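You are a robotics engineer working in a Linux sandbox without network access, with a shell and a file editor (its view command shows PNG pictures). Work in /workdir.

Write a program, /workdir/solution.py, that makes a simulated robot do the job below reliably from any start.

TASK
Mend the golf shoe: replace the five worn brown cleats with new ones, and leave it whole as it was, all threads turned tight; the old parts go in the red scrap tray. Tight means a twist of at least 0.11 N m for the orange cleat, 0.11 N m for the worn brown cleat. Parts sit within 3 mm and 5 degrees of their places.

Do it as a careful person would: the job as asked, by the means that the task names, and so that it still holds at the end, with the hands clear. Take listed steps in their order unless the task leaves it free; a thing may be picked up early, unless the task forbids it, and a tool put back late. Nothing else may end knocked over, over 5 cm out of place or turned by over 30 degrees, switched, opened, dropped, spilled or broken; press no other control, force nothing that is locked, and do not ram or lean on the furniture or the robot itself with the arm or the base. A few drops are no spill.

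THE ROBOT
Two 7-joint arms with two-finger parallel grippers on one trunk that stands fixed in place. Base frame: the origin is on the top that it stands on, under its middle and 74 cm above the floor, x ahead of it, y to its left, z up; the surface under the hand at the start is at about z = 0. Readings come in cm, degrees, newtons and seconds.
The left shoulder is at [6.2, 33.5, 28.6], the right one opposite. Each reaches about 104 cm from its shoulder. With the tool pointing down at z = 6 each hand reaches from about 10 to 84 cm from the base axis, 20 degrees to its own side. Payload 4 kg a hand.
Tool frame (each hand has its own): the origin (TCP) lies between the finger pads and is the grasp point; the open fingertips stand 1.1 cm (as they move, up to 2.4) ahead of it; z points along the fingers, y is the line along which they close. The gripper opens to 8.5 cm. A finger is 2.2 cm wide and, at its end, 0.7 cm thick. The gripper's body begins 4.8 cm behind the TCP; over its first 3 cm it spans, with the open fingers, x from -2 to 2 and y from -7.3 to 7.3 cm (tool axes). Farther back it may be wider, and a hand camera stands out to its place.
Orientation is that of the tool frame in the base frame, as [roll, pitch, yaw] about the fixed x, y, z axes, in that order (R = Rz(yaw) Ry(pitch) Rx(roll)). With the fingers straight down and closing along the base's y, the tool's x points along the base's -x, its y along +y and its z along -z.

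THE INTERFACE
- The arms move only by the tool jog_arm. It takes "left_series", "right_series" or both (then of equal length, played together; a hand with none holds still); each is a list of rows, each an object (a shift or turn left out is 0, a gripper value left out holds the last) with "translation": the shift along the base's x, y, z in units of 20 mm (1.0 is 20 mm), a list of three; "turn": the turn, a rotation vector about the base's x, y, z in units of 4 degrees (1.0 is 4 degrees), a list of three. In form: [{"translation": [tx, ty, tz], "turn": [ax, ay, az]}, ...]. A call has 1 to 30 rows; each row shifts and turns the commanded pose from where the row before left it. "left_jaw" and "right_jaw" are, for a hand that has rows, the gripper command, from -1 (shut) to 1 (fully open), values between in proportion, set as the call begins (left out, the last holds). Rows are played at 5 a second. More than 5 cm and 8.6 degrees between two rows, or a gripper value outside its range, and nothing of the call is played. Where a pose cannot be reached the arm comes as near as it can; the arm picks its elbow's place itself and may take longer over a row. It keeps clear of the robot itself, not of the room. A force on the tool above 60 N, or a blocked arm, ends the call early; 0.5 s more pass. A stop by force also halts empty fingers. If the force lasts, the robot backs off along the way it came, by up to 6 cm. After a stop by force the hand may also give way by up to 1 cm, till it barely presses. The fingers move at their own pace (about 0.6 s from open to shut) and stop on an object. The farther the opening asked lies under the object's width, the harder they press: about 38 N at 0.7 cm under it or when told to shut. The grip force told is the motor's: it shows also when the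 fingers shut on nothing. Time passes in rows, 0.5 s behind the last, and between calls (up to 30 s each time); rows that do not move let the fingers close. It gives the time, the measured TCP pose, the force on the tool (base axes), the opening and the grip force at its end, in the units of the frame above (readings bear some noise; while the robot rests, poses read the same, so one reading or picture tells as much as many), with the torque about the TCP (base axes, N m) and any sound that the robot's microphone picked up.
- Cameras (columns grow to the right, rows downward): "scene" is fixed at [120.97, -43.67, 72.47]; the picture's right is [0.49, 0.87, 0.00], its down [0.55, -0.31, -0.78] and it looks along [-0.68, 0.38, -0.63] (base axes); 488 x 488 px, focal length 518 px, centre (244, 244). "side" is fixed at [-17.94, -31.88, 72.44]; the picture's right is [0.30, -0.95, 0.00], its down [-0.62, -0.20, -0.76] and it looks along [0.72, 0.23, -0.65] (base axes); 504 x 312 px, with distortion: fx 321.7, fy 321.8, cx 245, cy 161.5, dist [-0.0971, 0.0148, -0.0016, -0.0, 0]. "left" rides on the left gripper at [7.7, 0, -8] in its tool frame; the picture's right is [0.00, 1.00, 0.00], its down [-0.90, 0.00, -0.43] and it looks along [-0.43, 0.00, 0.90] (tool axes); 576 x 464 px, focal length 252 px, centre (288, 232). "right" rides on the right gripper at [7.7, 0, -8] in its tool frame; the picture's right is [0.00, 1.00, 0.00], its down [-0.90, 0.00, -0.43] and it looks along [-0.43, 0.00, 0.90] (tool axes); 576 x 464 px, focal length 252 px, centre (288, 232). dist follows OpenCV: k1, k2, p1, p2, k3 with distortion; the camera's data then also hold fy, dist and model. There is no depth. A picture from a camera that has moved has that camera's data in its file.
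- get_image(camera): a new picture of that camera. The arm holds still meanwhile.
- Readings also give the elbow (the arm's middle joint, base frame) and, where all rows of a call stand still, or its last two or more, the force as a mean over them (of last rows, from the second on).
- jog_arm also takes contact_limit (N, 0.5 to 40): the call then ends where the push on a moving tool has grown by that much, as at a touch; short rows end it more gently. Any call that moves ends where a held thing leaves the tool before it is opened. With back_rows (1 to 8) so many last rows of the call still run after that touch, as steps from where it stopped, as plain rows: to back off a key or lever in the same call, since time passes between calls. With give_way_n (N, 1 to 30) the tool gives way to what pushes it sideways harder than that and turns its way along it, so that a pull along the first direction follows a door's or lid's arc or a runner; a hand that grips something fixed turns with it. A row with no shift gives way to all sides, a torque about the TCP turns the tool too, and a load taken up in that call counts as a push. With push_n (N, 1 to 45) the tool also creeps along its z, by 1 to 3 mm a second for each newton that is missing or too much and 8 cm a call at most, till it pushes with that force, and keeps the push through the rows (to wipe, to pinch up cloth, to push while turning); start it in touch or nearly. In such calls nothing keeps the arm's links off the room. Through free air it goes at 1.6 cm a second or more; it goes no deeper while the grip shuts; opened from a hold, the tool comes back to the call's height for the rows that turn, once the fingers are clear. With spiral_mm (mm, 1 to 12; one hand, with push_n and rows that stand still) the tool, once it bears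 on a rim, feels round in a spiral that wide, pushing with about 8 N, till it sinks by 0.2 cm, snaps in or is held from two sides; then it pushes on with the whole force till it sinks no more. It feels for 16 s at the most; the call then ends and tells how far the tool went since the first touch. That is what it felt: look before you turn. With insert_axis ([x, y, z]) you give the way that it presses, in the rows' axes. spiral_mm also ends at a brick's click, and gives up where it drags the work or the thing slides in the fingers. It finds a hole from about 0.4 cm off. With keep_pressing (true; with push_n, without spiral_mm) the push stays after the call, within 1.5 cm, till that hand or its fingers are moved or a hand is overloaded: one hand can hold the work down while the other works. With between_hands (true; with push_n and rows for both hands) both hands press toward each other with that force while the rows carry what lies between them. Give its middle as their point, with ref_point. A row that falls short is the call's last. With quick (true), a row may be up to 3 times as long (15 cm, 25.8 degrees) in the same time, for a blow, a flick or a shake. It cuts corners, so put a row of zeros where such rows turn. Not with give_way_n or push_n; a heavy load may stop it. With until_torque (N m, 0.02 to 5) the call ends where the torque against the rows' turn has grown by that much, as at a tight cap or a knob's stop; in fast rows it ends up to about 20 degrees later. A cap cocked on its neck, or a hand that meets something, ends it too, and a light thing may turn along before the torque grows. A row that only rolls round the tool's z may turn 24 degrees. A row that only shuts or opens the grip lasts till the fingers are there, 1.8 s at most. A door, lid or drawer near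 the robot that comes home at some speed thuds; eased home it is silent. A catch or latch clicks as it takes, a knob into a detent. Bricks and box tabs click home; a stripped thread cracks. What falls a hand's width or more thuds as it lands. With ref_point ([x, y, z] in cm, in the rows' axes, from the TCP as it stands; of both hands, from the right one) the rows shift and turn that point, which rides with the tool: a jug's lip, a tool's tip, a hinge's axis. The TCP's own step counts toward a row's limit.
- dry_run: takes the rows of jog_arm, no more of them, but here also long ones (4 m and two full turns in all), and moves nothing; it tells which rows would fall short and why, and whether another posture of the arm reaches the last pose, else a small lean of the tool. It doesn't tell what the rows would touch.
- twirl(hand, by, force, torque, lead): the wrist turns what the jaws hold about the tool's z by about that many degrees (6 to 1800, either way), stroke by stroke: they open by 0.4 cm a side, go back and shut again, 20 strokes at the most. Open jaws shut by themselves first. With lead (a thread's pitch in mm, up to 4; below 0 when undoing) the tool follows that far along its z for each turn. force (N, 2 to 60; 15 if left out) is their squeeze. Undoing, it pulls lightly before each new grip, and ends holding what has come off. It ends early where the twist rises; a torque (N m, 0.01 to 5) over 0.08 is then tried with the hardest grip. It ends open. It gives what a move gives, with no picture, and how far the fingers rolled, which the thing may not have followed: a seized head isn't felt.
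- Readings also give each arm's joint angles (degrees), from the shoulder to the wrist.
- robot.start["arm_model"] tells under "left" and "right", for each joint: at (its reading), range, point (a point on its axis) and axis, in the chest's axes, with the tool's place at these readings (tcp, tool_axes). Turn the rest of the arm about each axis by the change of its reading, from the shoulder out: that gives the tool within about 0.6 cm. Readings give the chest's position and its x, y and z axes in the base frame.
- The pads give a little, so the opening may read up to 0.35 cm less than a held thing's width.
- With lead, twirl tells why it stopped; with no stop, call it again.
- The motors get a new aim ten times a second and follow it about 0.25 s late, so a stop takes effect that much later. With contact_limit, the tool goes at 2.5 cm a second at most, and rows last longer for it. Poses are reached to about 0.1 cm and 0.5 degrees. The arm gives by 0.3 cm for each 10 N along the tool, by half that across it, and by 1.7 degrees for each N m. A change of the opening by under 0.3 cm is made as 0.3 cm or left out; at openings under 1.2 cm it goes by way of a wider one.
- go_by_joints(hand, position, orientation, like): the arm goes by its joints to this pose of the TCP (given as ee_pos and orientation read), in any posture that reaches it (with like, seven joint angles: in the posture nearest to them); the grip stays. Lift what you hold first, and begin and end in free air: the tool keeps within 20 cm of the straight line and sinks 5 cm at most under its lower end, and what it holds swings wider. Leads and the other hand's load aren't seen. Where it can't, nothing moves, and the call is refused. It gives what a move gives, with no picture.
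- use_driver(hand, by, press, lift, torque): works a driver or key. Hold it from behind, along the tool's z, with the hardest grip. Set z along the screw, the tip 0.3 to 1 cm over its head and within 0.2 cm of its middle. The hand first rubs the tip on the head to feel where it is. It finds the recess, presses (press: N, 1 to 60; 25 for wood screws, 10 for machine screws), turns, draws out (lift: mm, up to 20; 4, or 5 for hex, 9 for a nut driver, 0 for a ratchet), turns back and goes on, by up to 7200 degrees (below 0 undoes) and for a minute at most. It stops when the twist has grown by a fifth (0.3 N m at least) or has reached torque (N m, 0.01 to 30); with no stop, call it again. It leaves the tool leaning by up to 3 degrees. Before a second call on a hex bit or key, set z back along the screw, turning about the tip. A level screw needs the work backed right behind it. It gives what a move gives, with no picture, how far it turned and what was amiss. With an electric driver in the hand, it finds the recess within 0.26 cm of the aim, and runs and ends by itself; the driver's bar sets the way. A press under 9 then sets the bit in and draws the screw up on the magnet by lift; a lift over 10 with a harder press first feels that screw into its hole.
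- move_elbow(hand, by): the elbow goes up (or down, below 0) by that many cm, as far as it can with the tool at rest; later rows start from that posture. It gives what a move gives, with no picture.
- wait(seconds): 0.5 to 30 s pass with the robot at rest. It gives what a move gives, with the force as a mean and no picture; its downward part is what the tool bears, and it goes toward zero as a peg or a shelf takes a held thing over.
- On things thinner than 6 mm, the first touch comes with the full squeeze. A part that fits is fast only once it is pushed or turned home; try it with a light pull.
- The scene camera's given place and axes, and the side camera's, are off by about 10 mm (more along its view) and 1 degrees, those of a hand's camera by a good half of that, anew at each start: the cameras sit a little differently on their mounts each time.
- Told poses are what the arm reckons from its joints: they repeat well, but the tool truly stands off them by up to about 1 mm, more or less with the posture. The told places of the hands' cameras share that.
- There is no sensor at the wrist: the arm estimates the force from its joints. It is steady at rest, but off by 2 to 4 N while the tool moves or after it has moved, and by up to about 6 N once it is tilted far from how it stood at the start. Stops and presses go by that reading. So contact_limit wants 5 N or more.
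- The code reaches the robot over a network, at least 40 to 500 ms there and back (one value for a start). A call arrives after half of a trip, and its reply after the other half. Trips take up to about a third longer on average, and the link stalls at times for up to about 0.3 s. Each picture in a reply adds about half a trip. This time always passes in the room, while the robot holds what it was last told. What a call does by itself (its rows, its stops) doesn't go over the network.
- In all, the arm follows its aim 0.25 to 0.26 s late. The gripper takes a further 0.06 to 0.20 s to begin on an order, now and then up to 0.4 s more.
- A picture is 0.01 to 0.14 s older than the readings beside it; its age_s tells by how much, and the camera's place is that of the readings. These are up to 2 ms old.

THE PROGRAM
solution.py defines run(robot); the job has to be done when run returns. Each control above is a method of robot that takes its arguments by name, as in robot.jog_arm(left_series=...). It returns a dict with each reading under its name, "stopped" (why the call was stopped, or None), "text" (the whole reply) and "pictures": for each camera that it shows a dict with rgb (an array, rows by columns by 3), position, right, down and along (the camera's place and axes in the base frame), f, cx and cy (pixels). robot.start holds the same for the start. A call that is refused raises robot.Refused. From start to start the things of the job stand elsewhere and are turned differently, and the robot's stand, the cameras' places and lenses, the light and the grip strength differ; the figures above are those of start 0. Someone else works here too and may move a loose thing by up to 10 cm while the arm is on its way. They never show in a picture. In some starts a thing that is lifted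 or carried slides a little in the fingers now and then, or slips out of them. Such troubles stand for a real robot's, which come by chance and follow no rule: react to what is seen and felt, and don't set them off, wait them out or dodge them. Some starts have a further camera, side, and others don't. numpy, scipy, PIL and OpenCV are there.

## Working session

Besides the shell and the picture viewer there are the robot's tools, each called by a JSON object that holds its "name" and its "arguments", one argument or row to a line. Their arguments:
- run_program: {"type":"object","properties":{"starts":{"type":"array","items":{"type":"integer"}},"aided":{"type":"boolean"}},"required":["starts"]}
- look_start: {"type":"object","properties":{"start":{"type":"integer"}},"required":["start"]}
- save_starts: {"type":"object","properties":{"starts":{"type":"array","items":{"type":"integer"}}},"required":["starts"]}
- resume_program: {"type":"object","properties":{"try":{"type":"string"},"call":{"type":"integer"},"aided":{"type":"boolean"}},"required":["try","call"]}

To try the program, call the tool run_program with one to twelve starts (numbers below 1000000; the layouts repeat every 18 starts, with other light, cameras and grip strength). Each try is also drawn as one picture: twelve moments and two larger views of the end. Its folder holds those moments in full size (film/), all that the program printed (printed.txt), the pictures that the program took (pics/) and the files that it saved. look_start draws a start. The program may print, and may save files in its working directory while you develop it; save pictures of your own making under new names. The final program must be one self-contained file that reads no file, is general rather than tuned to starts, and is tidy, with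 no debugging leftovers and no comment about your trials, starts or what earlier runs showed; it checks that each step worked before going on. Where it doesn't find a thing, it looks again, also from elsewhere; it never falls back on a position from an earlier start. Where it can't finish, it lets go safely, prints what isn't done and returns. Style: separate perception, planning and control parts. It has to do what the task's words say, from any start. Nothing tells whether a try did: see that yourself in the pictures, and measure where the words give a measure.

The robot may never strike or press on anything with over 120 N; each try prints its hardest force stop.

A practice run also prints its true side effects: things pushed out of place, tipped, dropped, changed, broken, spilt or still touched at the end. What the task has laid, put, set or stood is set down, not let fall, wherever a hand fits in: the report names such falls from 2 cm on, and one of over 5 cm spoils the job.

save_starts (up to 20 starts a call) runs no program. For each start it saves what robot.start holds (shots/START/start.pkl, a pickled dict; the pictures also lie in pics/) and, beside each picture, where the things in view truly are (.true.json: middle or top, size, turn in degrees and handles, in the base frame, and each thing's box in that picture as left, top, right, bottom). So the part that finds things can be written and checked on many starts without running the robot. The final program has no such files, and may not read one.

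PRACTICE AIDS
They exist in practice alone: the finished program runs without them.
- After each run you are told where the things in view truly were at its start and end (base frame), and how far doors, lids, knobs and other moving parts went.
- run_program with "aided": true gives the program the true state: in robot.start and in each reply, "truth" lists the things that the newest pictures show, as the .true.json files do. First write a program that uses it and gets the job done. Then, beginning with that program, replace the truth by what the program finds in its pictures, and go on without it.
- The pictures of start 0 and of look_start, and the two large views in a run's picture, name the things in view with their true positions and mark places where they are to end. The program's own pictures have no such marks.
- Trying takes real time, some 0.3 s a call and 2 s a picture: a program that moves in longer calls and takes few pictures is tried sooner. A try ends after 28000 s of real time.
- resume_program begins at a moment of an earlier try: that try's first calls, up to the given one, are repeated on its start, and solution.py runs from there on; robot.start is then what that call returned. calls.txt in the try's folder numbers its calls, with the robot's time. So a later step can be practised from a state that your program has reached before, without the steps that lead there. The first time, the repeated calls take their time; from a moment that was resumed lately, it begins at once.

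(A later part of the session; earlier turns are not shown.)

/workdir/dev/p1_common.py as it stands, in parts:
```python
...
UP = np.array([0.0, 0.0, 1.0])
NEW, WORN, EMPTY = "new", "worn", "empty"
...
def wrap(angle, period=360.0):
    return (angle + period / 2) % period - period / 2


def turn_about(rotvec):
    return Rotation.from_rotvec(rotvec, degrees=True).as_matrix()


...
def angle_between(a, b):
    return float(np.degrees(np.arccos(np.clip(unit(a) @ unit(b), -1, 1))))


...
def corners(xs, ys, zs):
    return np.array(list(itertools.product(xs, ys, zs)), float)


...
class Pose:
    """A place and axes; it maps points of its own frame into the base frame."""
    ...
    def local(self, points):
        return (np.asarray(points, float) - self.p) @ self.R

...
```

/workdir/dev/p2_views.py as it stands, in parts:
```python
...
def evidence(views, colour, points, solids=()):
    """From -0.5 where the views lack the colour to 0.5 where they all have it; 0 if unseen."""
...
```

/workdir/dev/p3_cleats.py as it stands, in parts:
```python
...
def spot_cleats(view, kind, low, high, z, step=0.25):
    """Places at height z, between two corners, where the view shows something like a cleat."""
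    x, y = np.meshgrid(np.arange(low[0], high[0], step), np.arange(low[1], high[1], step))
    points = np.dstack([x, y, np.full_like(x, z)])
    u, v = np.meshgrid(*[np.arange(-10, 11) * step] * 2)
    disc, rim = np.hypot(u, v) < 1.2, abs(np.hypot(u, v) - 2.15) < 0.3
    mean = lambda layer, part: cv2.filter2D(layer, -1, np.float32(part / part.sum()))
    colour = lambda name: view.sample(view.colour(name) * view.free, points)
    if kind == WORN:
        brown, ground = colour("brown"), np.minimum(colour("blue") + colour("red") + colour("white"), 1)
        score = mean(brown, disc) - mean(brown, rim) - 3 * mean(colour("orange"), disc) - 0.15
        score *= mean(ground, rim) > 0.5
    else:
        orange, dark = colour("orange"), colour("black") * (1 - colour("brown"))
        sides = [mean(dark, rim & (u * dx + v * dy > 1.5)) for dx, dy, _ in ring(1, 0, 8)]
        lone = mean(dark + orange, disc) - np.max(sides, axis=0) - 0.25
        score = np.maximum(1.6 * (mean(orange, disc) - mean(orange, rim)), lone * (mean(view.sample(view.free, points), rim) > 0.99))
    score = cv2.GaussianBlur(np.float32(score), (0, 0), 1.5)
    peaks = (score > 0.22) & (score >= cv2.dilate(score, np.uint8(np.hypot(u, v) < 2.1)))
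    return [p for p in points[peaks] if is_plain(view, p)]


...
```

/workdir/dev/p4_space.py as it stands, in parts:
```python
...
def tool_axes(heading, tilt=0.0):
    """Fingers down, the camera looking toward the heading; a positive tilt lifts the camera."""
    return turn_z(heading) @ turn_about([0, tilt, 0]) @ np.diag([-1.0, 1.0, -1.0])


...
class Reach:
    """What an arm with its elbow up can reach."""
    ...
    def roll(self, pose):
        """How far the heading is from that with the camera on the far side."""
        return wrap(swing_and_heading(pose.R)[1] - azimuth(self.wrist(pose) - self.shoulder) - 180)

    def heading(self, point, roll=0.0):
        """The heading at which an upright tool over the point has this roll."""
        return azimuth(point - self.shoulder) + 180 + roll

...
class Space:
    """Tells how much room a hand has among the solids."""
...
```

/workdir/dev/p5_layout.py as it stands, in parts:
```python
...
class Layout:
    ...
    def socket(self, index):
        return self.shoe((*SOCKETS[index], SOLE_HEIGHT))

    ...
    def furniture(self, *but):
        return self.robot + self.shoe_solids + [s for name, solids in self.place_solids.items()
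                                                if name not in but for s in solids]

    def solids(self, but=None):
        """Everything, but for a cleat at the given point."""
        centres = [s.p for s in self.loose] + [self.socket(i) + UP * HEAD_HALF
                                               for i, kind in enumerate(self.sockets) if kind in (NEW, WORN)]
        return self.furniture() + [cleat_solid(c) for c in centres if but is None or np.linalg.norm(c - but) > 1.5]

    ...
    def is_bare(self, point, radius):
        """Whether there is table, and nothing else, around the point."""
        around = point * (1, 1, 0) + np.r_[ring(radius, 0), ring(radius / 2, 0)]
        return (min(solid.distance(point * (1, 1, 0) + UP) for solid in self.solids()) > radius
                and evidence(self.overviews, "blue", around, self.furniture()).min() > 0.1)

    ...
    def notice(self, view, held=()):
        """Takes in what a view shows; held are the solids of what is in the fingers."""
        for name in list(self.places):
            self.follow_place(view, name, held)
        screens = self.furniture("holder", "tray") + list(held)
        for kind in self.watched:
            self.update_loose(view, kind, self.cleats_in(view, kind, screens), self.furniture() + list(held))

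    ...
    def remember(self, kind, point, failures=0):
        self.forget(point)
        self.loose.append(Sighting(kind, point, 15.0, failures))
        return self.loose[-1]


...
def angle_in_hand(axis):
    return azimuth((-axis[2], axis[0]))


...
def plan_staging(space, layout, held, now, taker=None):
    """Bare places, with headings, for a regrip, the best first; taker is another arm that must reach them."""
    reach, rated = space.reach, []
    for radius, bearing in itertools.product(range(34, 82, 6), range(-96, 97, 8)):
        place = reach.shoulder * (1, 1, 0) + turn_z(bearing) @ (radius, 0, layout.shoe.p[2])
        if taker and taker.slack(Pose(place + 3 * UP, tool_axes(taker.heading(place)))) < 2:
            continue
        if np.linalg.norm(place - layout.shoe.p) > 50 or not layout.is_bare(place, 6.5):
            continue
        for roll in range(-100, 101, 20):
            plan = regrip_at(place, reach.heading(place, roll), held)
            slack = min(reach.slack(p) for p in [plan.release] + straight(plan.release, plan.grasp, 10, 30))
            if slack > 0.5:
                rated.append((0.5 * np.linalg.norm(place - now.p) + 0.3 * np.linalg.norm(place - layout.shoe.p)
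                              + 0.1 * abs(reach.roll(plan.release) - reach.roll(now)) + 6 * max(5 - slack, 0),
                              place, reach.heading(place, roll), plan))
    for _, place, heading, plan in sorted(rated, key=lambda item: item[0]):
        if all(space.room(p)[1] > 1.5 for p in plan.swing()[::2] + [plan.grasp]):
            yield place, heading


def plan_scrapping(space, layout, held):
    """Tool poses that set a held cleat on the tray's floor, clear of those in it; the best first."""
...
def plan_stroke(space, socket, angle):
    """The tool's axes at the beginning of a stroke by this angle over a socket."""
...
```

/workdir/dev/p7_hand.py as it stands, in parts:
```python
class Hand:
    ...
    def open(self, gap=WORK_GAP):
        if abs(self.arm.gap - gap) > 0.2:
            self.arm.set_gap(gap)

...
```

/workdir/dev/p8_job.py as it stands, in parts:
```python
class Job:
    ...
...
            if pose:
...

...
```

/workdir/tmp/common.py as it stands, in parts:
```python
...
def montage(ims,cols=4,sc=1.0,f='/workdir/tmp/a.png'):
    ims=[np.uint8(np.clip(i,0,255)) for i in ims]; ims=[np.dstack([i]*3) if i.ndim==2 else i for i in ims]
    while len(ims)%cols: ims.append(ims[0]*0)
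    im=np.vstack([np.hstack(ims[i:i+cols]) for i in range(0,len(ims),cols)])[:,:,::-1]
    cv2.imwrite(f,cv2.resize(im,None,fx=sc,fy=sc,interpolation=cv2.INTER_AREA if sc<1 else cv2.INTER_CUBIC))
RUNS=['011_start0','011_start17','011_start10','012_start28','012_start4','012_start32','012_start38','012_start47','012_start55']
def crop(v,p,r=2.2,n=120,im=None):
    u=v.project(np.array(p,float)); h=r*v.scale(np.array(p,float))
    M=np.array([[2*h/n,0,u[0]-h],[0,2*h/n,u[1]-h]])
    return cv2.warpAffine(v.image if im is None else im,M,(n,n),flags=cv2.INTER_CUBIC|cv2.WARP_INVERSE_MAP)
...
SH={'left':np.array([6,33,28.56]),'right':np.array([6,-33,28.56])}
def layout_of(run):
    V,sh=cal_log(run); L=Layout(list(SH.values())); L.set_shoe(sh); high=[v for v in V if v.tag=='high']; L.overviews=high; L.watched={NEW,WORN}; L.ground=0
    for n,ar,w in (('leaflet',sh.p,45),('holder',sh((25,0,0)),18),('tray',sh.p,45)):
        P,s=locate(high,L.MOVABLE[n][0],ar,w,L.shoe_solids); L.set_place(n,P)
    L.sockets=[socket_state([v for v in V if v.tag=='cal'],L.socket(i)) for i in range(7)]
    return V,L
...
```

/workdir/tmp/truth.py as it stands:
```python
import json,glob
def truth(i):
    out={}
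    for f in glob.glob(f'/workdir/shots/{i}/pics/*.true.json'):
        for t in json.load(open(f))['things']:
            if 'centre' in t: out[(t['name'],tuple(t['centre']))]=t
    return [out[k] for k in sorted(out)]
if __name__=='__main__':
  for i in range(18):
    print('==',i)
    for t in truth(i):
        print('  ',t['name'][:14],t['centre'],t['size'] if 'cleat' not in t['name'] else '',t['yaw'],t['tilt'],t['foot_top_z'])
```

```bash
        if not self.arm.is_at(over, 0.08, 0.7):
            self.arm.follow([over])
        return over

    def grip_seated(self, over, opening, height=0.2):
        """Goes down from the hovering pose till the fingertips are this high over the sole, and grips."""
        if self.arm.feel_toward(over.shifted((height - 1.7) * UP), 0.3) > 0.45:
            raise Trouble("the fingers met something over the sole")
        self.arm.set_gap(opening)
        return self.holds_by_rim()

    def comes_away(self, slack=0.0):
        """Pulls lightly; tells whether the gripped cleat follows."""
        before = self.arm.pose.p[2]
        self.arm.shift((0.45 + slack) * UP, 0.25)
        free = self.arm.pose.p[2] - before > 0.25
        if not free:
            self.arm.shift(-0.45 * UP)
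        return free

    def unscrew(self, index):
        """Turns a cleat out of its socket and holds it."""
        layout, socket, kind = self.layout, self.layout.socket(index), self.layout.sockets[index]
        for _ in range(5):
            if not self.grip_seated(self.hover(index, STROKE), self.SHUT):
                self.open(NARROW_GAP)
                self.back_off(APPROACH)
                layout.sockets[index] = socket_state([self.look()], socket) or kind
                raise Trouble("the fingers did not close on the cleat in the sole")
            held = Pose(self.arm.pose.local(socket + UP * (HEAD_HALF + 0.1)), self.arm.pose.R.T)
            self.check(self.arm.twist(self.arm.pose.p, STROKE, THREAD_LEAD * STROKE / 360))
            if self.comes_away():
                self.kind, self.held, layout.sockets[index] = kind, held, EMPTY
                self.check(self.arm.shift(2.5 * UP))
                return
            self.open(NARROW_GAP)
        raise Trouble("the cleat does not come out of the sole")

    def start_thread(self, index):
        """Sets the held cleat into a socket and gives it its first turn."""
        socket = self.layout.socket(index)
        axes = plan_stroke(self.space(socket), socket, -STROKE)
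        over = lambda height: Pose(socket + UP * (height + HEAD_HALF + STEM_LENGTH) - axes @ self.held.p, axes)
        if not self.travel(over(2.0)):
            raise Trouble("no way to the socket")
        for feel_round in (False, True):
            if not (self.measure_load() and is_square(self.held)):
                raise Trouble("the cleat has turned in the fingers")
            self.seat_stem(socket, over)
            if feel_round:
                self.arm.jog([{}] * 2, push_n=8, spiral_mm=4)
            self.check(self.arm.twist(self.arm.pose(self.held.p), -STROKE, push_n=8))
            if not self.comes_away(0.25):
                self.kind, self.held, self.layout.sockets[index] = None, None, NEW
                self.open(NARROW_GAP)
                return
            self.check(self.arm.shift(1.5 * UP))
            self.check(self.arm.follow(self.reach.sweep(self.arm.pose, over(2.0))))
        raise Trouble("the cleat's thread did not take")

    def seat_stem(self, socket, over):
        """Stands the stem on the sole, and sets it anew till it is seen in the socket's middle."""
        for _ in range(3):
            self.check(self.arm.follow([over(0.6)], 0.5))
            self.arm.feel_toward(over(-0.8), 0.12, 1.2)
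            self.check()
            resting = Pose(socket + UP * (HEAD_HALF + STEM_LENGTH - 0.07), self.arm.pose.R @ self.held.R)
            seen, match = find_again(self.arm.picture(), resting, NEW)
            if match < 0.8 or np.linalg.norm((seen.p - socket)[:2]) < 0.13:
                return
            self.held = self.arm.pose.inverse() @ seen
            self.arm.shift(0.7 * UP)

    def spin(self, index):
        """How a seated new cleat is turned, from 0 to 60 degrees."""
        seen, match = find_again(self.look(), Pose(self.layout.socket(index) + UP * HEAD_HALF, np.eye(3)), NEW, rise=0.2)
        if match < 0.7:
            self.layout.sockets[index] = socket_state([self.look()], self.layout.socket(index)) or NEW
            raise Trouble("the new cleat is not seen in its socket")
        return seen.yaw % 60

    def turn_on(self, index, over, angle, opening):
        """One clockwise stroke; gives the twist that the cleat bears at its end."""
        sink = THREAD_LEAD * angle / 360
        if not self.grip_seated(over, opening, 0.2 + sink):
            raise Trouble("the fingers did not close on the cleat in the sole")
        self.check(self.arm.twist(self.arm.pose.p, -angle, -sink))
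        loaded = self.arm.moment[2]
        self.open(NARROW_GAP)
        return loaded - self.arm.moment[2]

    def is_tight(self, index):
        """Twists a seated cleat on: it is tight if it stays as it is under the twist."""
        for opening in (self.FIRM, self.SHUT):
            over = self.hover(index, -25)
            before = self.spin(index)
            torque = self.turn_on(index, over, 25, opening)
            self.hover(index, -25)
            if abs(wrap(self.spin(index) - before, 60)) > 7:
                return False
            if torque > self.TIGHT:
                break
        return True

    def tighten(self, index, strokes_due):
        """Turns a seated cleat on till it is tight; False if it never gets so."""
        for stroke in range(4):
            if stroke >= strokes_due and self.is_tight(index):
                return True
            self.turn_on(index, self.hover(index, -STROKE), STROKE, self.FIRM if stroke < 2 else self.SHUT)
        return self.is_tight(index)
E
cat > dev/p8_job.py <<'E'


class Job:
    """The whole repair: it always takes the step that is due, so a failed one is simply tried again."""
    MAX_SETBACKS, MAX_LOOKS = 30, 30
    LEAST_FIT = {"shoe": 0.6, "leaflet": 0.45, "holder": 0.6, "tray": 0.6}
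    GRASP_LEVELS = ((WORK_GAP, 0.15), (NARROW_GAP, 0.05), (NARROW_GAP, -0.3), (NARROW_GAP, -0.8))  # gap, least room

    def __init__(self, robot):
        self.robot = robot
        self.layout = Layout([shoulder_of(robot.start, side) for side in ("left", "right")])
        self.main, self.helper = (Hand(robot, side, self.layout) for side in ("right", "left"))
        self.hand = None  # the one that is at work
        self.worn_count = 0
        self.tight, self.half_in = set(), set()
        self.surveyed = self.audited = self.worn_given_up = False

    def do(self):
        setbacks = 0
        while step := self.next_step():
            try:
                step()
            except (Trouble, self.robot.Refused) as trouble:
                print("Setback:", trouble)
                setbacks += 1
                if setbacks > self.MAX_SETBACKS:
                    raise Trouble("too many setbacks") from trouble
                if self.hand:
                    self.hand.recover()

    def next_step(self):
        layout, sockets = self.layout, self.layout.sockets
        if not self.surveyed:
            return self.survey
        if self.hand.kind:
            return self.hand_over if self.hand is self.helper else self.fit if self.hand.kind == NEW else self.hand.scrap
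        if self.worn_astray() > 0 and not self.worn_given_up:
            return lambda: self.fetch(WORN)
        for index, kind in enumerate(sockets):
            if kind == NEW and index not in self.tight:
                return lambda: self.tighten(index)
        if EMPTY in sockets:
            return lambda: self.fetch(NEW)
        if WORN in sockets:
            return lambda: self.use(self.main).unscrew(sockets.index(WORN))
        return None if self.audited else self.audit

    def worn_astray(self):
        return self.worn_count - self.layout.sockets.count(WORN) - len(self.layout.scrapped())

    def use(self, hand):
        """Puts a hand to work, the other being parked."""
        if hand is not self.hand:
            self.hand.park()
            self.hand = hand
            hand.open()
        if hand.shoe is None:
            watched, self.layout.watched = self.layout.watched, set()
            try:
                hand.study_sole()
            finally:
                self.layout.watched = watched
        self.layout.set_shoe(hand.shoe)
        return hand

    # ---- Finding things

    def survey(self):
        layout = self.layout
        if self.hand is None:
            self.choose_hands()
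        self.hand.open()
        self.overlook([layout.shoe((x, y, 0)) for x, y in ((0, 0), (-22, 0), (0, 20), (28, 10), (28, -10))])
        shoe = self.find("shoe", SHOE, layout.overviews)
        if shoe is None:
            raise Trouble("the shoe was not found")
        layout.set_shoe(shoe)
        self.find_places(layout.overviews)
        layout.ground = 0.0
        views = self.hand.study_sole()
        for view in layout.overviews:
            view.update()
        self.find_places(layout.overviews + views)
        layout.sockets[:] = [socket_state(views, layout.socket(i)) for i in range(len(SOCKETS))]
        if None in layout.sockets or "tray" not in layout.places:
            raise Trouble("the tray or a socket was not seen")
        self.worn_count = layout.sockets.count(WORN)
        layout.watched = {NEW}
        for view in layout.overviews + views:
            layout.notice(view)
        self.surveyed = True

    def choose_hands(self):
        """The arm nearer to the shoe does the work; the other one gets out of its way."""
        hands = {hand.arm.side: hand for hand in (self.main, self.helper)}
        views = [View(picture, hands[name].arm.mount, hands[name].arm.gap) if name in hands else View(picture)
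                 for name, picture in self.robot.start["pictures"].items()]
        shoe, _ = max((locate([view], SHOE, (45, 0), 55) for view in views), key=lambda found: found[1])
        self.layout.set_shoe(shoe)
        self.main, self.helper = sorted(hands.values(), key=lambda hand: np.linalg.norm(hand.reach.shoulder - shoe.p))
        self.helper.park()
        self.hand = self.main

    def overlook(self, targets):
        views = [self.hand.look_at(np.array(target, float), 50) for target in targets]
        self.layout.overviews += [view for view in views if view]

    def find(self, name, template, views):
        """The pose of a large thing, if need be from further views; None if it is nowhere."""
        layout, known = self.layout, len(self.layout.overviews)
        screens = layout.robot if name == "shoe" else layout.robot + layout.shoe_solids
        around, within = (layout.shoe((25, 0, 0)), 20) if name == "holder" else (layout.shoe.p, 45)
        for target in [None, (30, -35, 0), (75, -25, 0), (75, 25, 0), (30, 35, 0), (25, 0, 0)]:
            if target:
                self.overlook([target])
            pose, fit = locate(views + layout.overviews[known:], template, around, within + 20 * bool(target), screens)
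            if fit > self.LEAST_FIT[name]:
                return pose
        return None

    def find_places(self, views):
        for name, (template, _) in self.layout.MOVABLE.items():
            pose = self.find(name, template, list(views))
            if pose:
                self.layout.set_place(name, pose)

    def search(self, kind):
        """Looks over the table, outward from the likeliest place, till a missing cleat is seen."""
        layout = self.layout
        layout.watched.add(kind)
        found = lambda: layout.strays(kind) or (kind == WORN and self.worn_astray() <= 0)
        around = self.hand.let_go_at if self.hand.let_go_at is not None else layout.shoe((20, 0, 0))
        (left, near), (right, far) = layout.TABLE
        cells = np.r_[corners(np.arange(left, right, 2.0), np.arange(near, far, 2.0), [0.9]),
                      [layout.socket(i) + UP for i in range(len(SOCKETS))]]
        cells = cells[np.min([solid.distance(cells) for solid in layout.furniture("holder", "tray")], axis=0) > 0.8]
        cells = cells[np.argsort(np.linalg.norm((cells - around)[:, :2], axis=1))]
        for hand in (self.main, self.helper):
            self.use(hand).open()
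            unseen, tried = np.ones(len(cells), bool), np.zeros(len(cells), bool)
            for _ in range(self.MAX_LOOKS):
                if found() or not (unseen & ~tried).any():
                    break
                target = cells[unseen & ~tried][0]
                view = hand.look_at(target, 30)
                tried |= np.linalg.norm(cells - target, axis=1) < 5
                if view:
                    sights = view.camera.p - cells
                    plain = (np.linalg.norm(sights, axis=1) < 50) & (sights[:, 2] > 0.5 * np.linalg.norm(sights, axis=1))
                    unseen &= ~(plain & (view.sees(cells[:, None], layout.furniture())[:, 0] > 0.9))
            if found():
                return True
            cells = cells[unseen]
        return False

    # ---- The steps

    def fetch(self, kind):
        """Takes up a loose cleat."""
        layout = self.layout
        if not layout.strays(kind):
            if self.search(kind):
                return
            if kind == NEW:
                raise Unfinished("no further new cleat was found")
            self.worn_given_up = True
            return
        sighting = min(layout.strays(kind), key=lambda s: (s.failures, np.linalg.norm(s.p - self.hand.arm.pose.p)))
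        sighting.failures += 1
        hands = [self.hand] + [hand for hand in (self.main, self.helper) if hand is not self.hand]
        hands.sort(key=lambda hand: (hand is self.helper) != (sighting.failures == 3))
        hand = self.use(hands[0])
        cleat = hand.examine(sighting)
        sighting = layout.remember(kind, cleat.p, sighting.failures)
        if (index := layout.socket_under(cleat)) is not None:
            layout.forget(cleat.p)
            layout.sockets[index] = kind
            return
        for (gap, room), taker in itertools.product(self.GRASP_LEVELS, hands):
            if next(plan_grasps(taker.space(cleat.p, gap), cleat, kind, room), None):
                if taker is not hand:
                    cleat = self.use(taker).examine(sighting)
                taker.pick(cleat, kind, plan_grasps(taker.space(cleat.p, gap), cleat, kind, room - 0.2 * (taker is not hand)), gap)
                return
        raise Trouble("there is no room to take the cleat")

    def hand_over(self):
        self.helper.put_aside(self.main.reach)

    def fit(self):
        hand, index = self.hand, self.layout.sockets.index(EMPTY)
        if not hand.measure_load():
            hand.put_aside()
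        elif not is_square(hand.held):
            hand.regrip()
        else:
            hand.start_thread(index)
            self.half_in.add(index)

    def tighten(self, index):
        hand, strokes_due = self.use(self.main), int(index in self.half_in)
        self.half_in.discard(index)
        if hand.tighten(index, strokes_due):
            self.tight.add(index)
        else:
            hand.unscrew(index)

    def audit(self):
        """Looks the sole and the tray over once more; what is amiss then becomes the next step."""
        layout, hand = self.layout, self.use(self.main)
        views = [hand.look_at(layout.shoe((x, 0, SOLE_HEIGHT)), 24) for x in (-6, 6)]
        for index in range(len(SOCKETS)):
            layout.sockets[index] = socket_state([v for v in views if v], layout.socket(index)) or layout.sockets[index]
        self.tight = {index for index in self.tight if layout.sockets[index] == NEW}
        layout.watched.add(WORN)
        hand.look_at(layout.places["tray"].p, 22)
        self.audited = len(self.tight) == len(SOCKETS) and (self.worn_astray() <= 0 or self.worn_given_up)

    def leave(self):
        """Lays down what is held and takes the hand clear."""
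        if self.hand is None:
            return
        for step in (self.hand.recover, lambda: self.hand.kind and self.hand.put_aside(), self.hand.park):
            with contextlib.suppress(Trouble, self.robot.Refused):
                step()

    def left_to_do(self):
        sockets = self.layout.sockets
        if not self.surveyed:
            return ["the whole repair"]
        counts = {"worn cleats to take out": sockets.count(WORN), "empty sockets": sockets.count(EMPTY),
                  "new cleats to tighten": sockets.count(NEW) - len(self.tight), "worn cleats not in the tray": self.worn_astray()}
        return [f"{what}: {count}" for what, count in counts.items() if count > 0]


def run(robot):
    job = Job(robot)
    try:
        job.do()
    except (Trouble, Unfinished, robot.Refused) as reason:
        print("Stopping:", reason)
    job.leave()
    undone = job.left_to_do()
    print("Not done - " + "; ".join(undone) if undone else "Done: all cleats are new and tight, the worn ones are in the tray.")
E
cat >> dev/p1_common.py <<'E'


class Unfinished(Exception):
    """The job cannot be finished."""
E
cat > dev/dbg.py <<'E'


# ---- debugging hooks (not in the final file)
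import time as _time, pickle as _pickle
np.set_printoptions(precision=2, suppress=True, linewidth=220)
_LOG = open('debug.txt', 'w'); _T0 = _time.time(); _DEPTH = [0]; _STATE = {}
def _fmt(x):
    if isinstance(x, Pose): return f'<{x.p} ax{x.axis} y{x.yaw:.0f}>'
    if isinstance(x, Sighting): return f'S({x.kind} {x.p} f{x.failures})'
    if isinstance(x, float): return f'{x:.2f}'
    if isinstance(x, tuple): return '(' + ' '.join(_fmt(y) for y in x) + ')'
    if isinstance(x, (np.ndarray, int, str, bool, np.bool_, type(None))): return str(x)
    return '.'
def _log(*a):
    print(f"{_STATE.get('n', 0):4d} {_STATE.get('t', 0):5.0f}s " + '  ' * _DEPTH[0] + ' '.join(str(x) for x in a), file=_LOG, flush=True)
def _trace(owner, name, enter=True):
    f = getattr(owner, name) if owner else globals()[name]
    def g(*a, **k):
        args = ' '.join(_fmt(x) for x in a if _fmt(x) != '.')
        if enter: _log('>', name, args)
        _DEPTH[0] += 1; t = _time.process_time()
        try: r = f(*a, **k)
        except Exception as e:
            _DEPTH[0] -= 1; _log('!', name, repr(e)[:150]); raise
        _DEPTH[0] -= 1
        if not enter or r is not None: _log('<', name, '' if enter else args, '->', _fmt(r), f'[{_time.process_time() - t:.1f}]')
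        return r
    setattr(owner, name, g) if owner else globals().__setitem__(name, g)
for _n in 'park recover study_sole examine pick take set_down lay_down put_aside regrip scrap unscrew start_thread seat_stem is_tight tighten back_off'.split(): _trace(Hand, _n)
for _n in 'comes_away turn_on spin aim'.split(): _trace(Hand, _n, False)
for _n in 'survey search fetch audit leave'.split(): _trace(Job, _n)
for _n in 'find_cleat find_in_hand find_again calibrate'.split(): _trace(None, _n, False)
_trace(Layout, 'set_place', False); _trace(Arm, 'unwind')
_feel = Arm.feel_toward
def _f(self, pose, *a):
    r = _feel(self, pose, *a); _log('feel', pose.p, 'short %.2f' % r, 'F', self.force); return r
Arm.feel_toward = _f
_travel = Hand.travel
def _t(self, goal):
    t = _time.process_time(); r = _travel(self, goal)
    if not r or self.arm.is_wound_up(): _log('travel', self.arm.side, _fmt(goal), r, self.arm.pose.p, self.arm.joints)
    return r
Hand.travel = _t
_PICS = []
class _Spy:
    def __init__(self, robot): self._r = robot; self.start = robot.start; self.Refused = robot.Refused
    def __getattr__(self, name):
        f = getattr(self._r, name)
        def g(**k):
            r = f(**k); _STATE['n'] = _STATE.get('n', 0) + 1
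            if 't' in r: _STATE['t'] = r['t']
            if r.get('stopped'): _log('stopped:', r['stopped'][:110])
            if name == 'dry_run' and 'every row' not in r['text']: _log('dry:', r['text'][:170])
            if name == 'get_image':
                _STATE['truth'] = r.get('truth')
                job = _STATE['job']; h = job.hand or job.main
                near = sorted([t for t in r.get('truth') or [] if 'centre' in t and 'cleat' in t['name']], key=lambda t: np.linalg.norm(t['centre'] - h.arm.pose.p))[:1]
                _log('pic', len(_PICS), h.arm.pose.p, 'gap', h.arm.gap, [(t['name'][:4], t['centre'], t['yaw'], t['tilt']) for t in near])
                p = dict(r['pictures'][k['camera']]); p['rgb'] = cv2.imencode('.png', p['rgb'])[1]
                _PICS.append((p, k['camera'], h.arm.gap, h.arm.mount.tool.p, h.arm.mount.tool.R, h.arm.mount.error, r.get('truth'), _STATE['n']))
            return r
        return g
_init = Job.__init__
def _i(self, robot): _init(self, robot); _STATE['job'] = self
Job.__init__ = _i
_run = run
def run(robot):
    try: _run(_Spy(robot))
    finally:
        L = _STATE['job'].layout
        _log('loose', [_fmt(s) for s in L.loose])
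        _pickle.dump((_PICS, L.shoe and (L.shoe.p, L.shoe.yaw), {k: (v.p, v.yaw) for k, v in L.places.items()}), open('pics.pkl', 'wb'))
        print(f"calls {_STATE['n']} pics {len(_PICS)} sim {_STATE['t']:.0f}s real {_time.time() - _T0:.0f}s cpu {_time.process_time():.0f}s")
E
cat > build.sh <<'E'
#!/bin/sh
cd /workdir; cat dev/p[0-9]_*.py > solution.py
[ "$1" = dbg ] && cat dev/dbg.py >> solution.py
python -m py_compile solution.py && wc -l solution.py
E
chmod +x build.sh; ./build.sh dbg; python -m pyflakes solution.py 2>&1 | head
```

```text
1928 solution.py
python3.13: No module named pyflakes
```

```bash
cd /workdir; export OMP_NUM_THREADS=1; cat > tmp/t11.py <<'E'
exec(open('/workdir/tmp/common.py').read())
for run in RUNS[int(sys.argv[1])::2]:
    V,L=layout_of(run); side=V[0].side; reach=Reach(SH[side]); t=time.time()
    for v in V: L.notice(v)
    o=f"{run} {[s.kind[0] for s in L.loose]} "
    sp=Space(reach,L.solids(),2.4,True); now=Pose(L.shoe((20,0,10)),tool_axes(reach.heading(L.shoe.p)))
    for a in (37,-30,-117,-170,102):
        held=Pose(np.array([0,0,2.0]),turn_about([0,-a,0])@np.diag([1,-1,-1.]))
        assert abs(wrap(angle_in_hand(held.axis)-a))<1 ,angle_in_hand(held.axis)
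        t=time.time(); P=next(plan_staging(sp,L,held,now),None); o+=f" a{a}:{P and P[0][:2].round(0)}"
    other=Reach(SH['left' if side=='right' else 'right']); P=next(plan_staging(Space(other,L.solids(),2.4,True),L,Pose(np.array([0,0,2.0]),turn_about([0,30,0])@np.diag([1,-1,-1.])),now,reach),None)
    o+=f" hand over {P and P[0][:2].round(0)} [{time.time()-t:.1f}] scrap"
    held=Pose(np.array([0,0,2.05]),np.diag([1,-1,-1.]))
    for k in range(5):
        sp=Space(reach,L.solids(),2.4,True); P=next(plan_scrapping(sp,L,held),None); q=P(held.p); L.remember(WORN,q)
        o+=f" {L.places['tray'].local(q)[:2].round(0)}t{angle_between(P.axis,-UP):.0f}"
    o+=' strokes '+' '.join(f"{reach.roll(Pose(L.socket(i)+2.5*UP,plan_stroke(Space(reach,L.solids(L.socket(i)),3.2),L.socket(i),150))):.0f}" for i in range(7))
    print(o,flush=True)
E
(python tmp/t11.py 0 > tmp/o1 2>&1 &  python tmp/t11.py 1 > tmp/o2 2>&1; wait); cat tmp/o1 tmp/o2
```

```text
011_start0 ['n', 'n', 'n', 'n', 'n']  a37:[ 75. -23.] a-30:[ 56. -19.] a-117:None a-170:[ 75. -23.] a102:[ 56. -19.] hand over [ 42. -20.] [0.9] scrap [4. 2.]t0 [-4.  2.]t0 [-0.  2.]t0 [ 2. -2.]t0 [-2. -2.]t12 strokes -75 -75 -75 -75 -75 -75 -75
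011_start10 ['n', 'n', 'n', 'n', 'n']  a37:[ 64. -59.] a-30:[ 45. -57.] a-117:[ 50. -70.] a-170:[ 59. -57.] a102:[ 50. -61.] hand over [45.  9.] [0.9] scrap [ 4. -2.]t0 [-4.  0.]t0 [2. 2.]t0 [-0. -2.]t0 [-2.  2.]t0 strokes -75 -75 -75 -75 -75 -75 -75
012_start4 ['n', 'n', 'n', 'n', 'n', 'w', 'w']  a37:[ 70. -33.] a-30:[ 50. -20.] a-117:[ 70. -33.] a-170:[ 70. -33.] a102:[ 50. -20.] hand over [ 42. -20.] [0.9] scrap [2. 2.]t0 [ 4. -2.]t0 [-4.  0.]t0 [-0. -2.]t0 [-2.  2.]t0 strokes -75 -75 -75 -75 -75 -75 -75
012_start38 ['n', 'n', 'n', 'n', 'n', 'w']  a37:[ 75. -23.] a-30:[ 56. -19.] a-117:None a-170:[ 75. -23.] a102:[ 56. -19.] hand over [ 53. -19.] [0.8] scrap [4. 0.]t0 [-0.  2.]t0 [-4. -0.]t0 [ 0. -2.]t0 [-4.  2.]t0 strokes -75 -75 -75 -75 -75 -75 -75
012_start55 ['n', 'n', 'n', 'n', 'n']  a37:[69. 24.] a-30:[44. 22.] a-117:[69. 24.] a-170:[63. 25.] a102:[56. 19.] hand over [42. 20.] [1.0] scrap [2. 2.]t24 [-0. -2.]t24 [ 4. -2.]t36 [-2.  2.]t36 [-4. -2.]t12 strokes -75 -75 -75 -75 -75 -75 -75
011_start17 ['n', 'n', 'n', 'n', 'n']  a37:[69. 24.] a-30:[44. 22.] a-117:[69. 24.] a-170:[63. 25.] a102:[56. 19.] hand over [59. -9.] [0.9] scrap [ 2. -0.]t24 [-4.  2.]t12 [-4. -2.]t12 [-2.  0.]t12 [-0.  2.]t12 strokes -75 -75 -75 -75 -75 -75 -75
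012_start28 ['n', 'n', 'n', 'n', 'n']  a37:[ 64. -59.] a-30:[ 45. -57.] a-117:[ 50. -70.] a-170:[ 55. -64.] a102:[ 50. -61.] hand over [50.  5.] [1.0] scrap [-4.  2.]t0 [4. 0.]t0 [-2. -2.]t0 [0. 2.]t0 [ 2. -2.]t12 strokes -75 -75 -75 -75 -75 -75 -75
012_start32 ['n', 'n', 'n', 'n', 'n']  a37:[ 76. -33.] a-30:[ 50. -20.] a-117:None a-170:[ 76. -33.] a102:[ 50. -20.] hand over [ 42. -20.] [0.8] scrap [4. 2.]t0 [-0.  2.]t0 [-4. -0.]t0 [ 2. -2.]t0 [-2. -2.]t12 strokes -75 -75 -75 -75 -75 -75 -75
012_start47 ['n', 'n', 'n', 'n', 'n']  a37:[ 69. -24.] a-30:[ 56. -19.] a-117:[ 70. -33.] a-170:[ 69. -24.] a102:[ 56. -19.] hand over [32. 11.] [0.9] scrap [ 4. -2.]t0 [-2.  2.]t0 [ 0. -2.]t0 [-4. -2.]t0 [4. 2.]t0 strokes -75 -75 -75 -75 -75 -75 -75
```

```bash
cd /workdir; export OMP_NUM_THREADS=1; cat > tmp/t12.py <<'E'
exec(open('/workdir/tmp/common.py').read())
ims=[]
for run in ('011_start0','012_start38','012_start32','012_start4'):
    V,L=layout_of(run); reach=Reach(SH[V[0].side])
    for v in V:
        n=[s for s in L.loose]; L.notice(v)
        for s in L.loose:
            if s.kind==WORN and s not in n: ims.append(crop(v,s.p,6,200)); print(run,s.p,v.tag)
    g=corners(np.arange(-10,110,1.),np.arange(-70,50,1.),[0]).reshape(120,120,3)
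    e=evidence(L.overviews,'blue',g,L.furniture())
    im=cv2.resize(np.float32((e+0.5)*255)[::-1,::-1],(200,200),interpolation=cv2.INTER_NEAREST); ims.append(np.dstack([im]*3))
montage(ims,6,1.2)
E
python tmp/t12.py
```

```text
012_start38 [71.5  42.25  0.9 ] high
012_start38 [80.75 41.75  0.9 ] high
012_start4 [65.25 41.75  0.9 ] high
012_start4 [72.75 41.75  0.9 ] high
012_start4 [81.75 41.    0.9 ] high
012_start4 [63.75 41.25  0.9 ] cal
```

View /workdir/tmp/a.png

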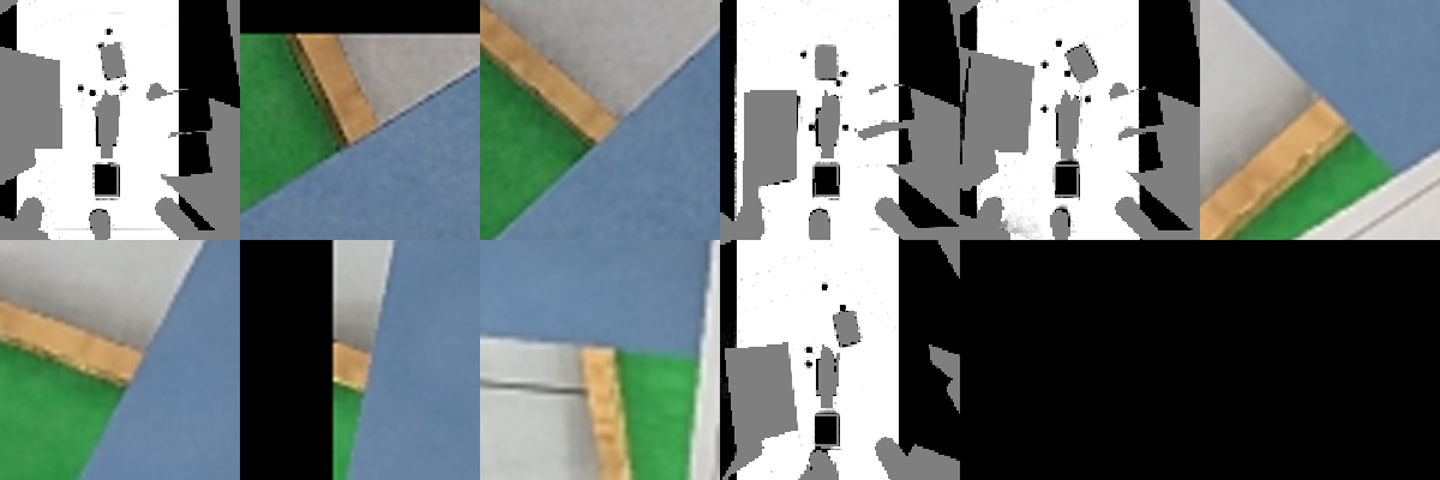

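```bash
cd /workdir; export OMP_NUM_THREADS=1; cat > tmp/ed.py <<'E'
def sub(f,a,b,n=1):
    f='/workdir/dev/'+f
    import glob
    f=glob.glob(f+'*')[0]
    s=open(f).read(); assert s.count(a)>=1,(f,a); assert n==0 or s.count(a)==1,('many',f,a); open(f,'w').write(s.replace(a,b))
E
python - <<'E'
exec(open('tmp/ed.py').read())
sub('p3',"score *= mean(ground, rim) > 0.5","score *= mean(ground, rim) > 0.7")
sub('p8',"((0, 0), (-22, 0), (0, 20), (28, 10), (28, -10))","((0, -22), (0, 0), (-22, 0), (0, 20), (28, 10), (28, -10))")
sub('p8','''        self.find_places(layout.overviews + views)
''','''        layout.overviews += views
        self.find_places(layout.overviews)
''')
sub('p8',"for view in layout.overviews + views:","for view in layout.overviews:")
sub('p5',"for radius, bearing in itertools.product(range(34, 82, 6), range(-96, 97, 8)):","for radius, bearing in itertools.product(range(34, 82, 4), range(-96, 97, 6)):")
sub('p5',"not layout.is_bare(place, 6.5)","not layout.is_bare(place, 5.5)")
E
sed -i 's/L.overviews=high;/L.overviews=[v for v in V if v.tag in("high","cal")];/' tmp/common.py
(python tmp/t11.py 0 > tmp/o1 2>&1 &  python tmp/t11.py 1 > tmp/o2 2>&1; wait); cat tmp/o1 tmp/o2 | cut -c1-170; ./build.sh dbg
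```

```text
011_start0 ['n', 'n', 'n', 'n', 'n']  a37:[55. 11.] a-30:[ 54. -18.] a-117:[ 72. -26.] a-170:[ 72. -26.] a102:[ 59. -22.] hand over [55. 11.] [2.4] scrap [4. 2.]t0 [-4.  
011_start10 ['n', 'n', 'n', 'n', 'n']  a37:[ 66. -60.] a-30:[ 43. -60.] a-117:[ 66. -60.] a-170:[ 59. -57.] a102:[ 49. -58.] hand over [46.  4.] [2.4] scrap [ 4. -2.]t0 [
012_start4 ['n', 'n', 'n', 'n', 'n']  a37:[ 72. -26.] a-30:[ 50. -19.] a-117:[ 72. -26.] a-170:[66. 10.] a102:[ 50. -19.] hand over [63.  8.] [2.1] scrap [2. 2.]t0 [ 4. -
012_start38 ['n', 'n', 'n', 'n', 'n']  a37:[ 71. -19.] a-30:[ 54. -18.] a-117:[ 72. -26.] a-170:[ 71. -19.] a102:[ 59. -22.] hand over [ 35. -17.] [2.0] scrap [4. 0.]t0 [
012_start55 ['n', 'n', 'n', 'n', 'n']  a37:[71. 19.] a-30:[46. 20.] a-117:[72. 26.] a-170:[71. 19.] a102:[25. -9.] hand over [37. 21.] [2.3] scrap [2. 2.]t24 [-0. -2.]t24
011_start17 ['n', 'n', 'n', 'n', 'n']  a37:[ 55. -11.] a-30:[46. 20.] a-117:[72. 26.] a-170:[71. 19.] a102:[25. -9.] hand over [37. 21.] [2.4] scrap [ 2. -0.]t24 [-4.  2.
012_start28 ['n', 'n', 'n', 'n', 'n']  a37:[ 66. -60.] a-30:[ 43. -60.] a-117:[ 66. -60.] a-170:[ 66. -60.] a102:[ 46. -62.] hand over [46.  4.] [2.4] scrap [-4.  2.]t0 [
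012_start32 ['n', 'n', 'n', 'n', 'n']  a37:[ 72. -33.] a-30:[ 55. -23.] a-117:[ 64. -27.] a-170:[ 63. -21.] a102:[ 59. -22.] hand over [ 35. -17.] [2.3] scrap [4. 2.]t0 [
012_start47 ['n', 'n', 'n', 'n', 'n']  a37:[ 71. -19.] a-30:[ 54. -18.] a-117:[ 72. -26.] a-170:[ 71. -19.] a102:[ 59. -22.] hand over [46. 10.] [2.5] scrap [ 4. -2.]t0 [
1929 solution.py
```

{"name": "run_program", "arguments": {
  "starts": [9],
  "aided": true
}}

```text
start 9: the program ran to its end; ended at 969 s after 524 calls; force stops 0; side effects: none; picture: runs/013_start9/film.png
truly, at the start (base frame, cm): orange cleat middle [92.9, -3.0, 0.7], turned -62.0 degrees; orange cleat middle [76.4, 8.8, 0.7], turned -13.0 degrees; orange cleat middle [52.0, -6.6, 12.7], turned 0.0 degrees; orange cleat middle [73.8, -13.9, 0.7], turned -180.0 degrees; orange cleat middle [54.7, -14.5, 0.7], turned -149.0 degrees; orange cleat middle [82.3, 4.8, 0.7], turned -68.0 degrees; orange cleat middle [62.4, -3.5, 12.7], turned 0.0 degrees; worn brown cleat middle [38.8, -5.7, 12.7], turned 0.0 degrees; worn brown cleat middle [38.8, -1.3, 12.7], turned 0.0 degrees; worn brown cleat middle [52.0, -0.4, 12.7], turned 0.0 degrees; worn brown cleat middle [57.5, -6.7, 12.7], turned 0.0 degrees; worn brown cleat middle [57.5, -0.3, 12.7], turned 0.0 degrees; red scrap tray top [20.0, -3.5, 0.4], turned 0.0 degrees; leaflet middle [52.0, 27.5, 13.3], turned 6.0 degrees; red scrap tray middle [20.0, -3.5, 1.5], turned 0.0 degrees
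truly, at the end (base frame, cm): orange cleat middle [57.5, -0.3, 12.7], turned 123.0 degrees; orange cleat middle [52.0, -0.4, 12.7], turned 169.0 degrees; orange cleat middle [52.0, -6.6, 12.7], turned 0.0 degrees; orange cleat middle [38.8, -1.3, 12.7], turned -46.0 degrees; orange cleat middle [38.8, -5.7, 12.7], turned 147.0 degrees; orange cleat middle [57.5, -6.7, 12.7], turned -122.0 degrees; orange cleat middle [62.4, -3.5, 12.7], turned 0.0 degrees; worn brown cleat middle [23.9, -3.4, 1.1], turned 158.0 degrees; worn brown cleat middle [19.7, -1.2, 1.1], turned -117.0 degrees; worn brown cleat middle [15.9, -1.2, 1.1], turned 14.0 degrees; worn brown cleat middle [15.8, -6.1, 1.1], turned 17.0 degrees; worn brown cleat middle [20.0, -6.0, 1.1], turned 16.0 degrees; red scrap tray top [20.0, -3.5, 0.4], turned 0.0 degrees
Done: all cleats are new and tight, the worn ones are in the tray.
calls 524 pics 95 sim 969s real 761s cpu 76s
```

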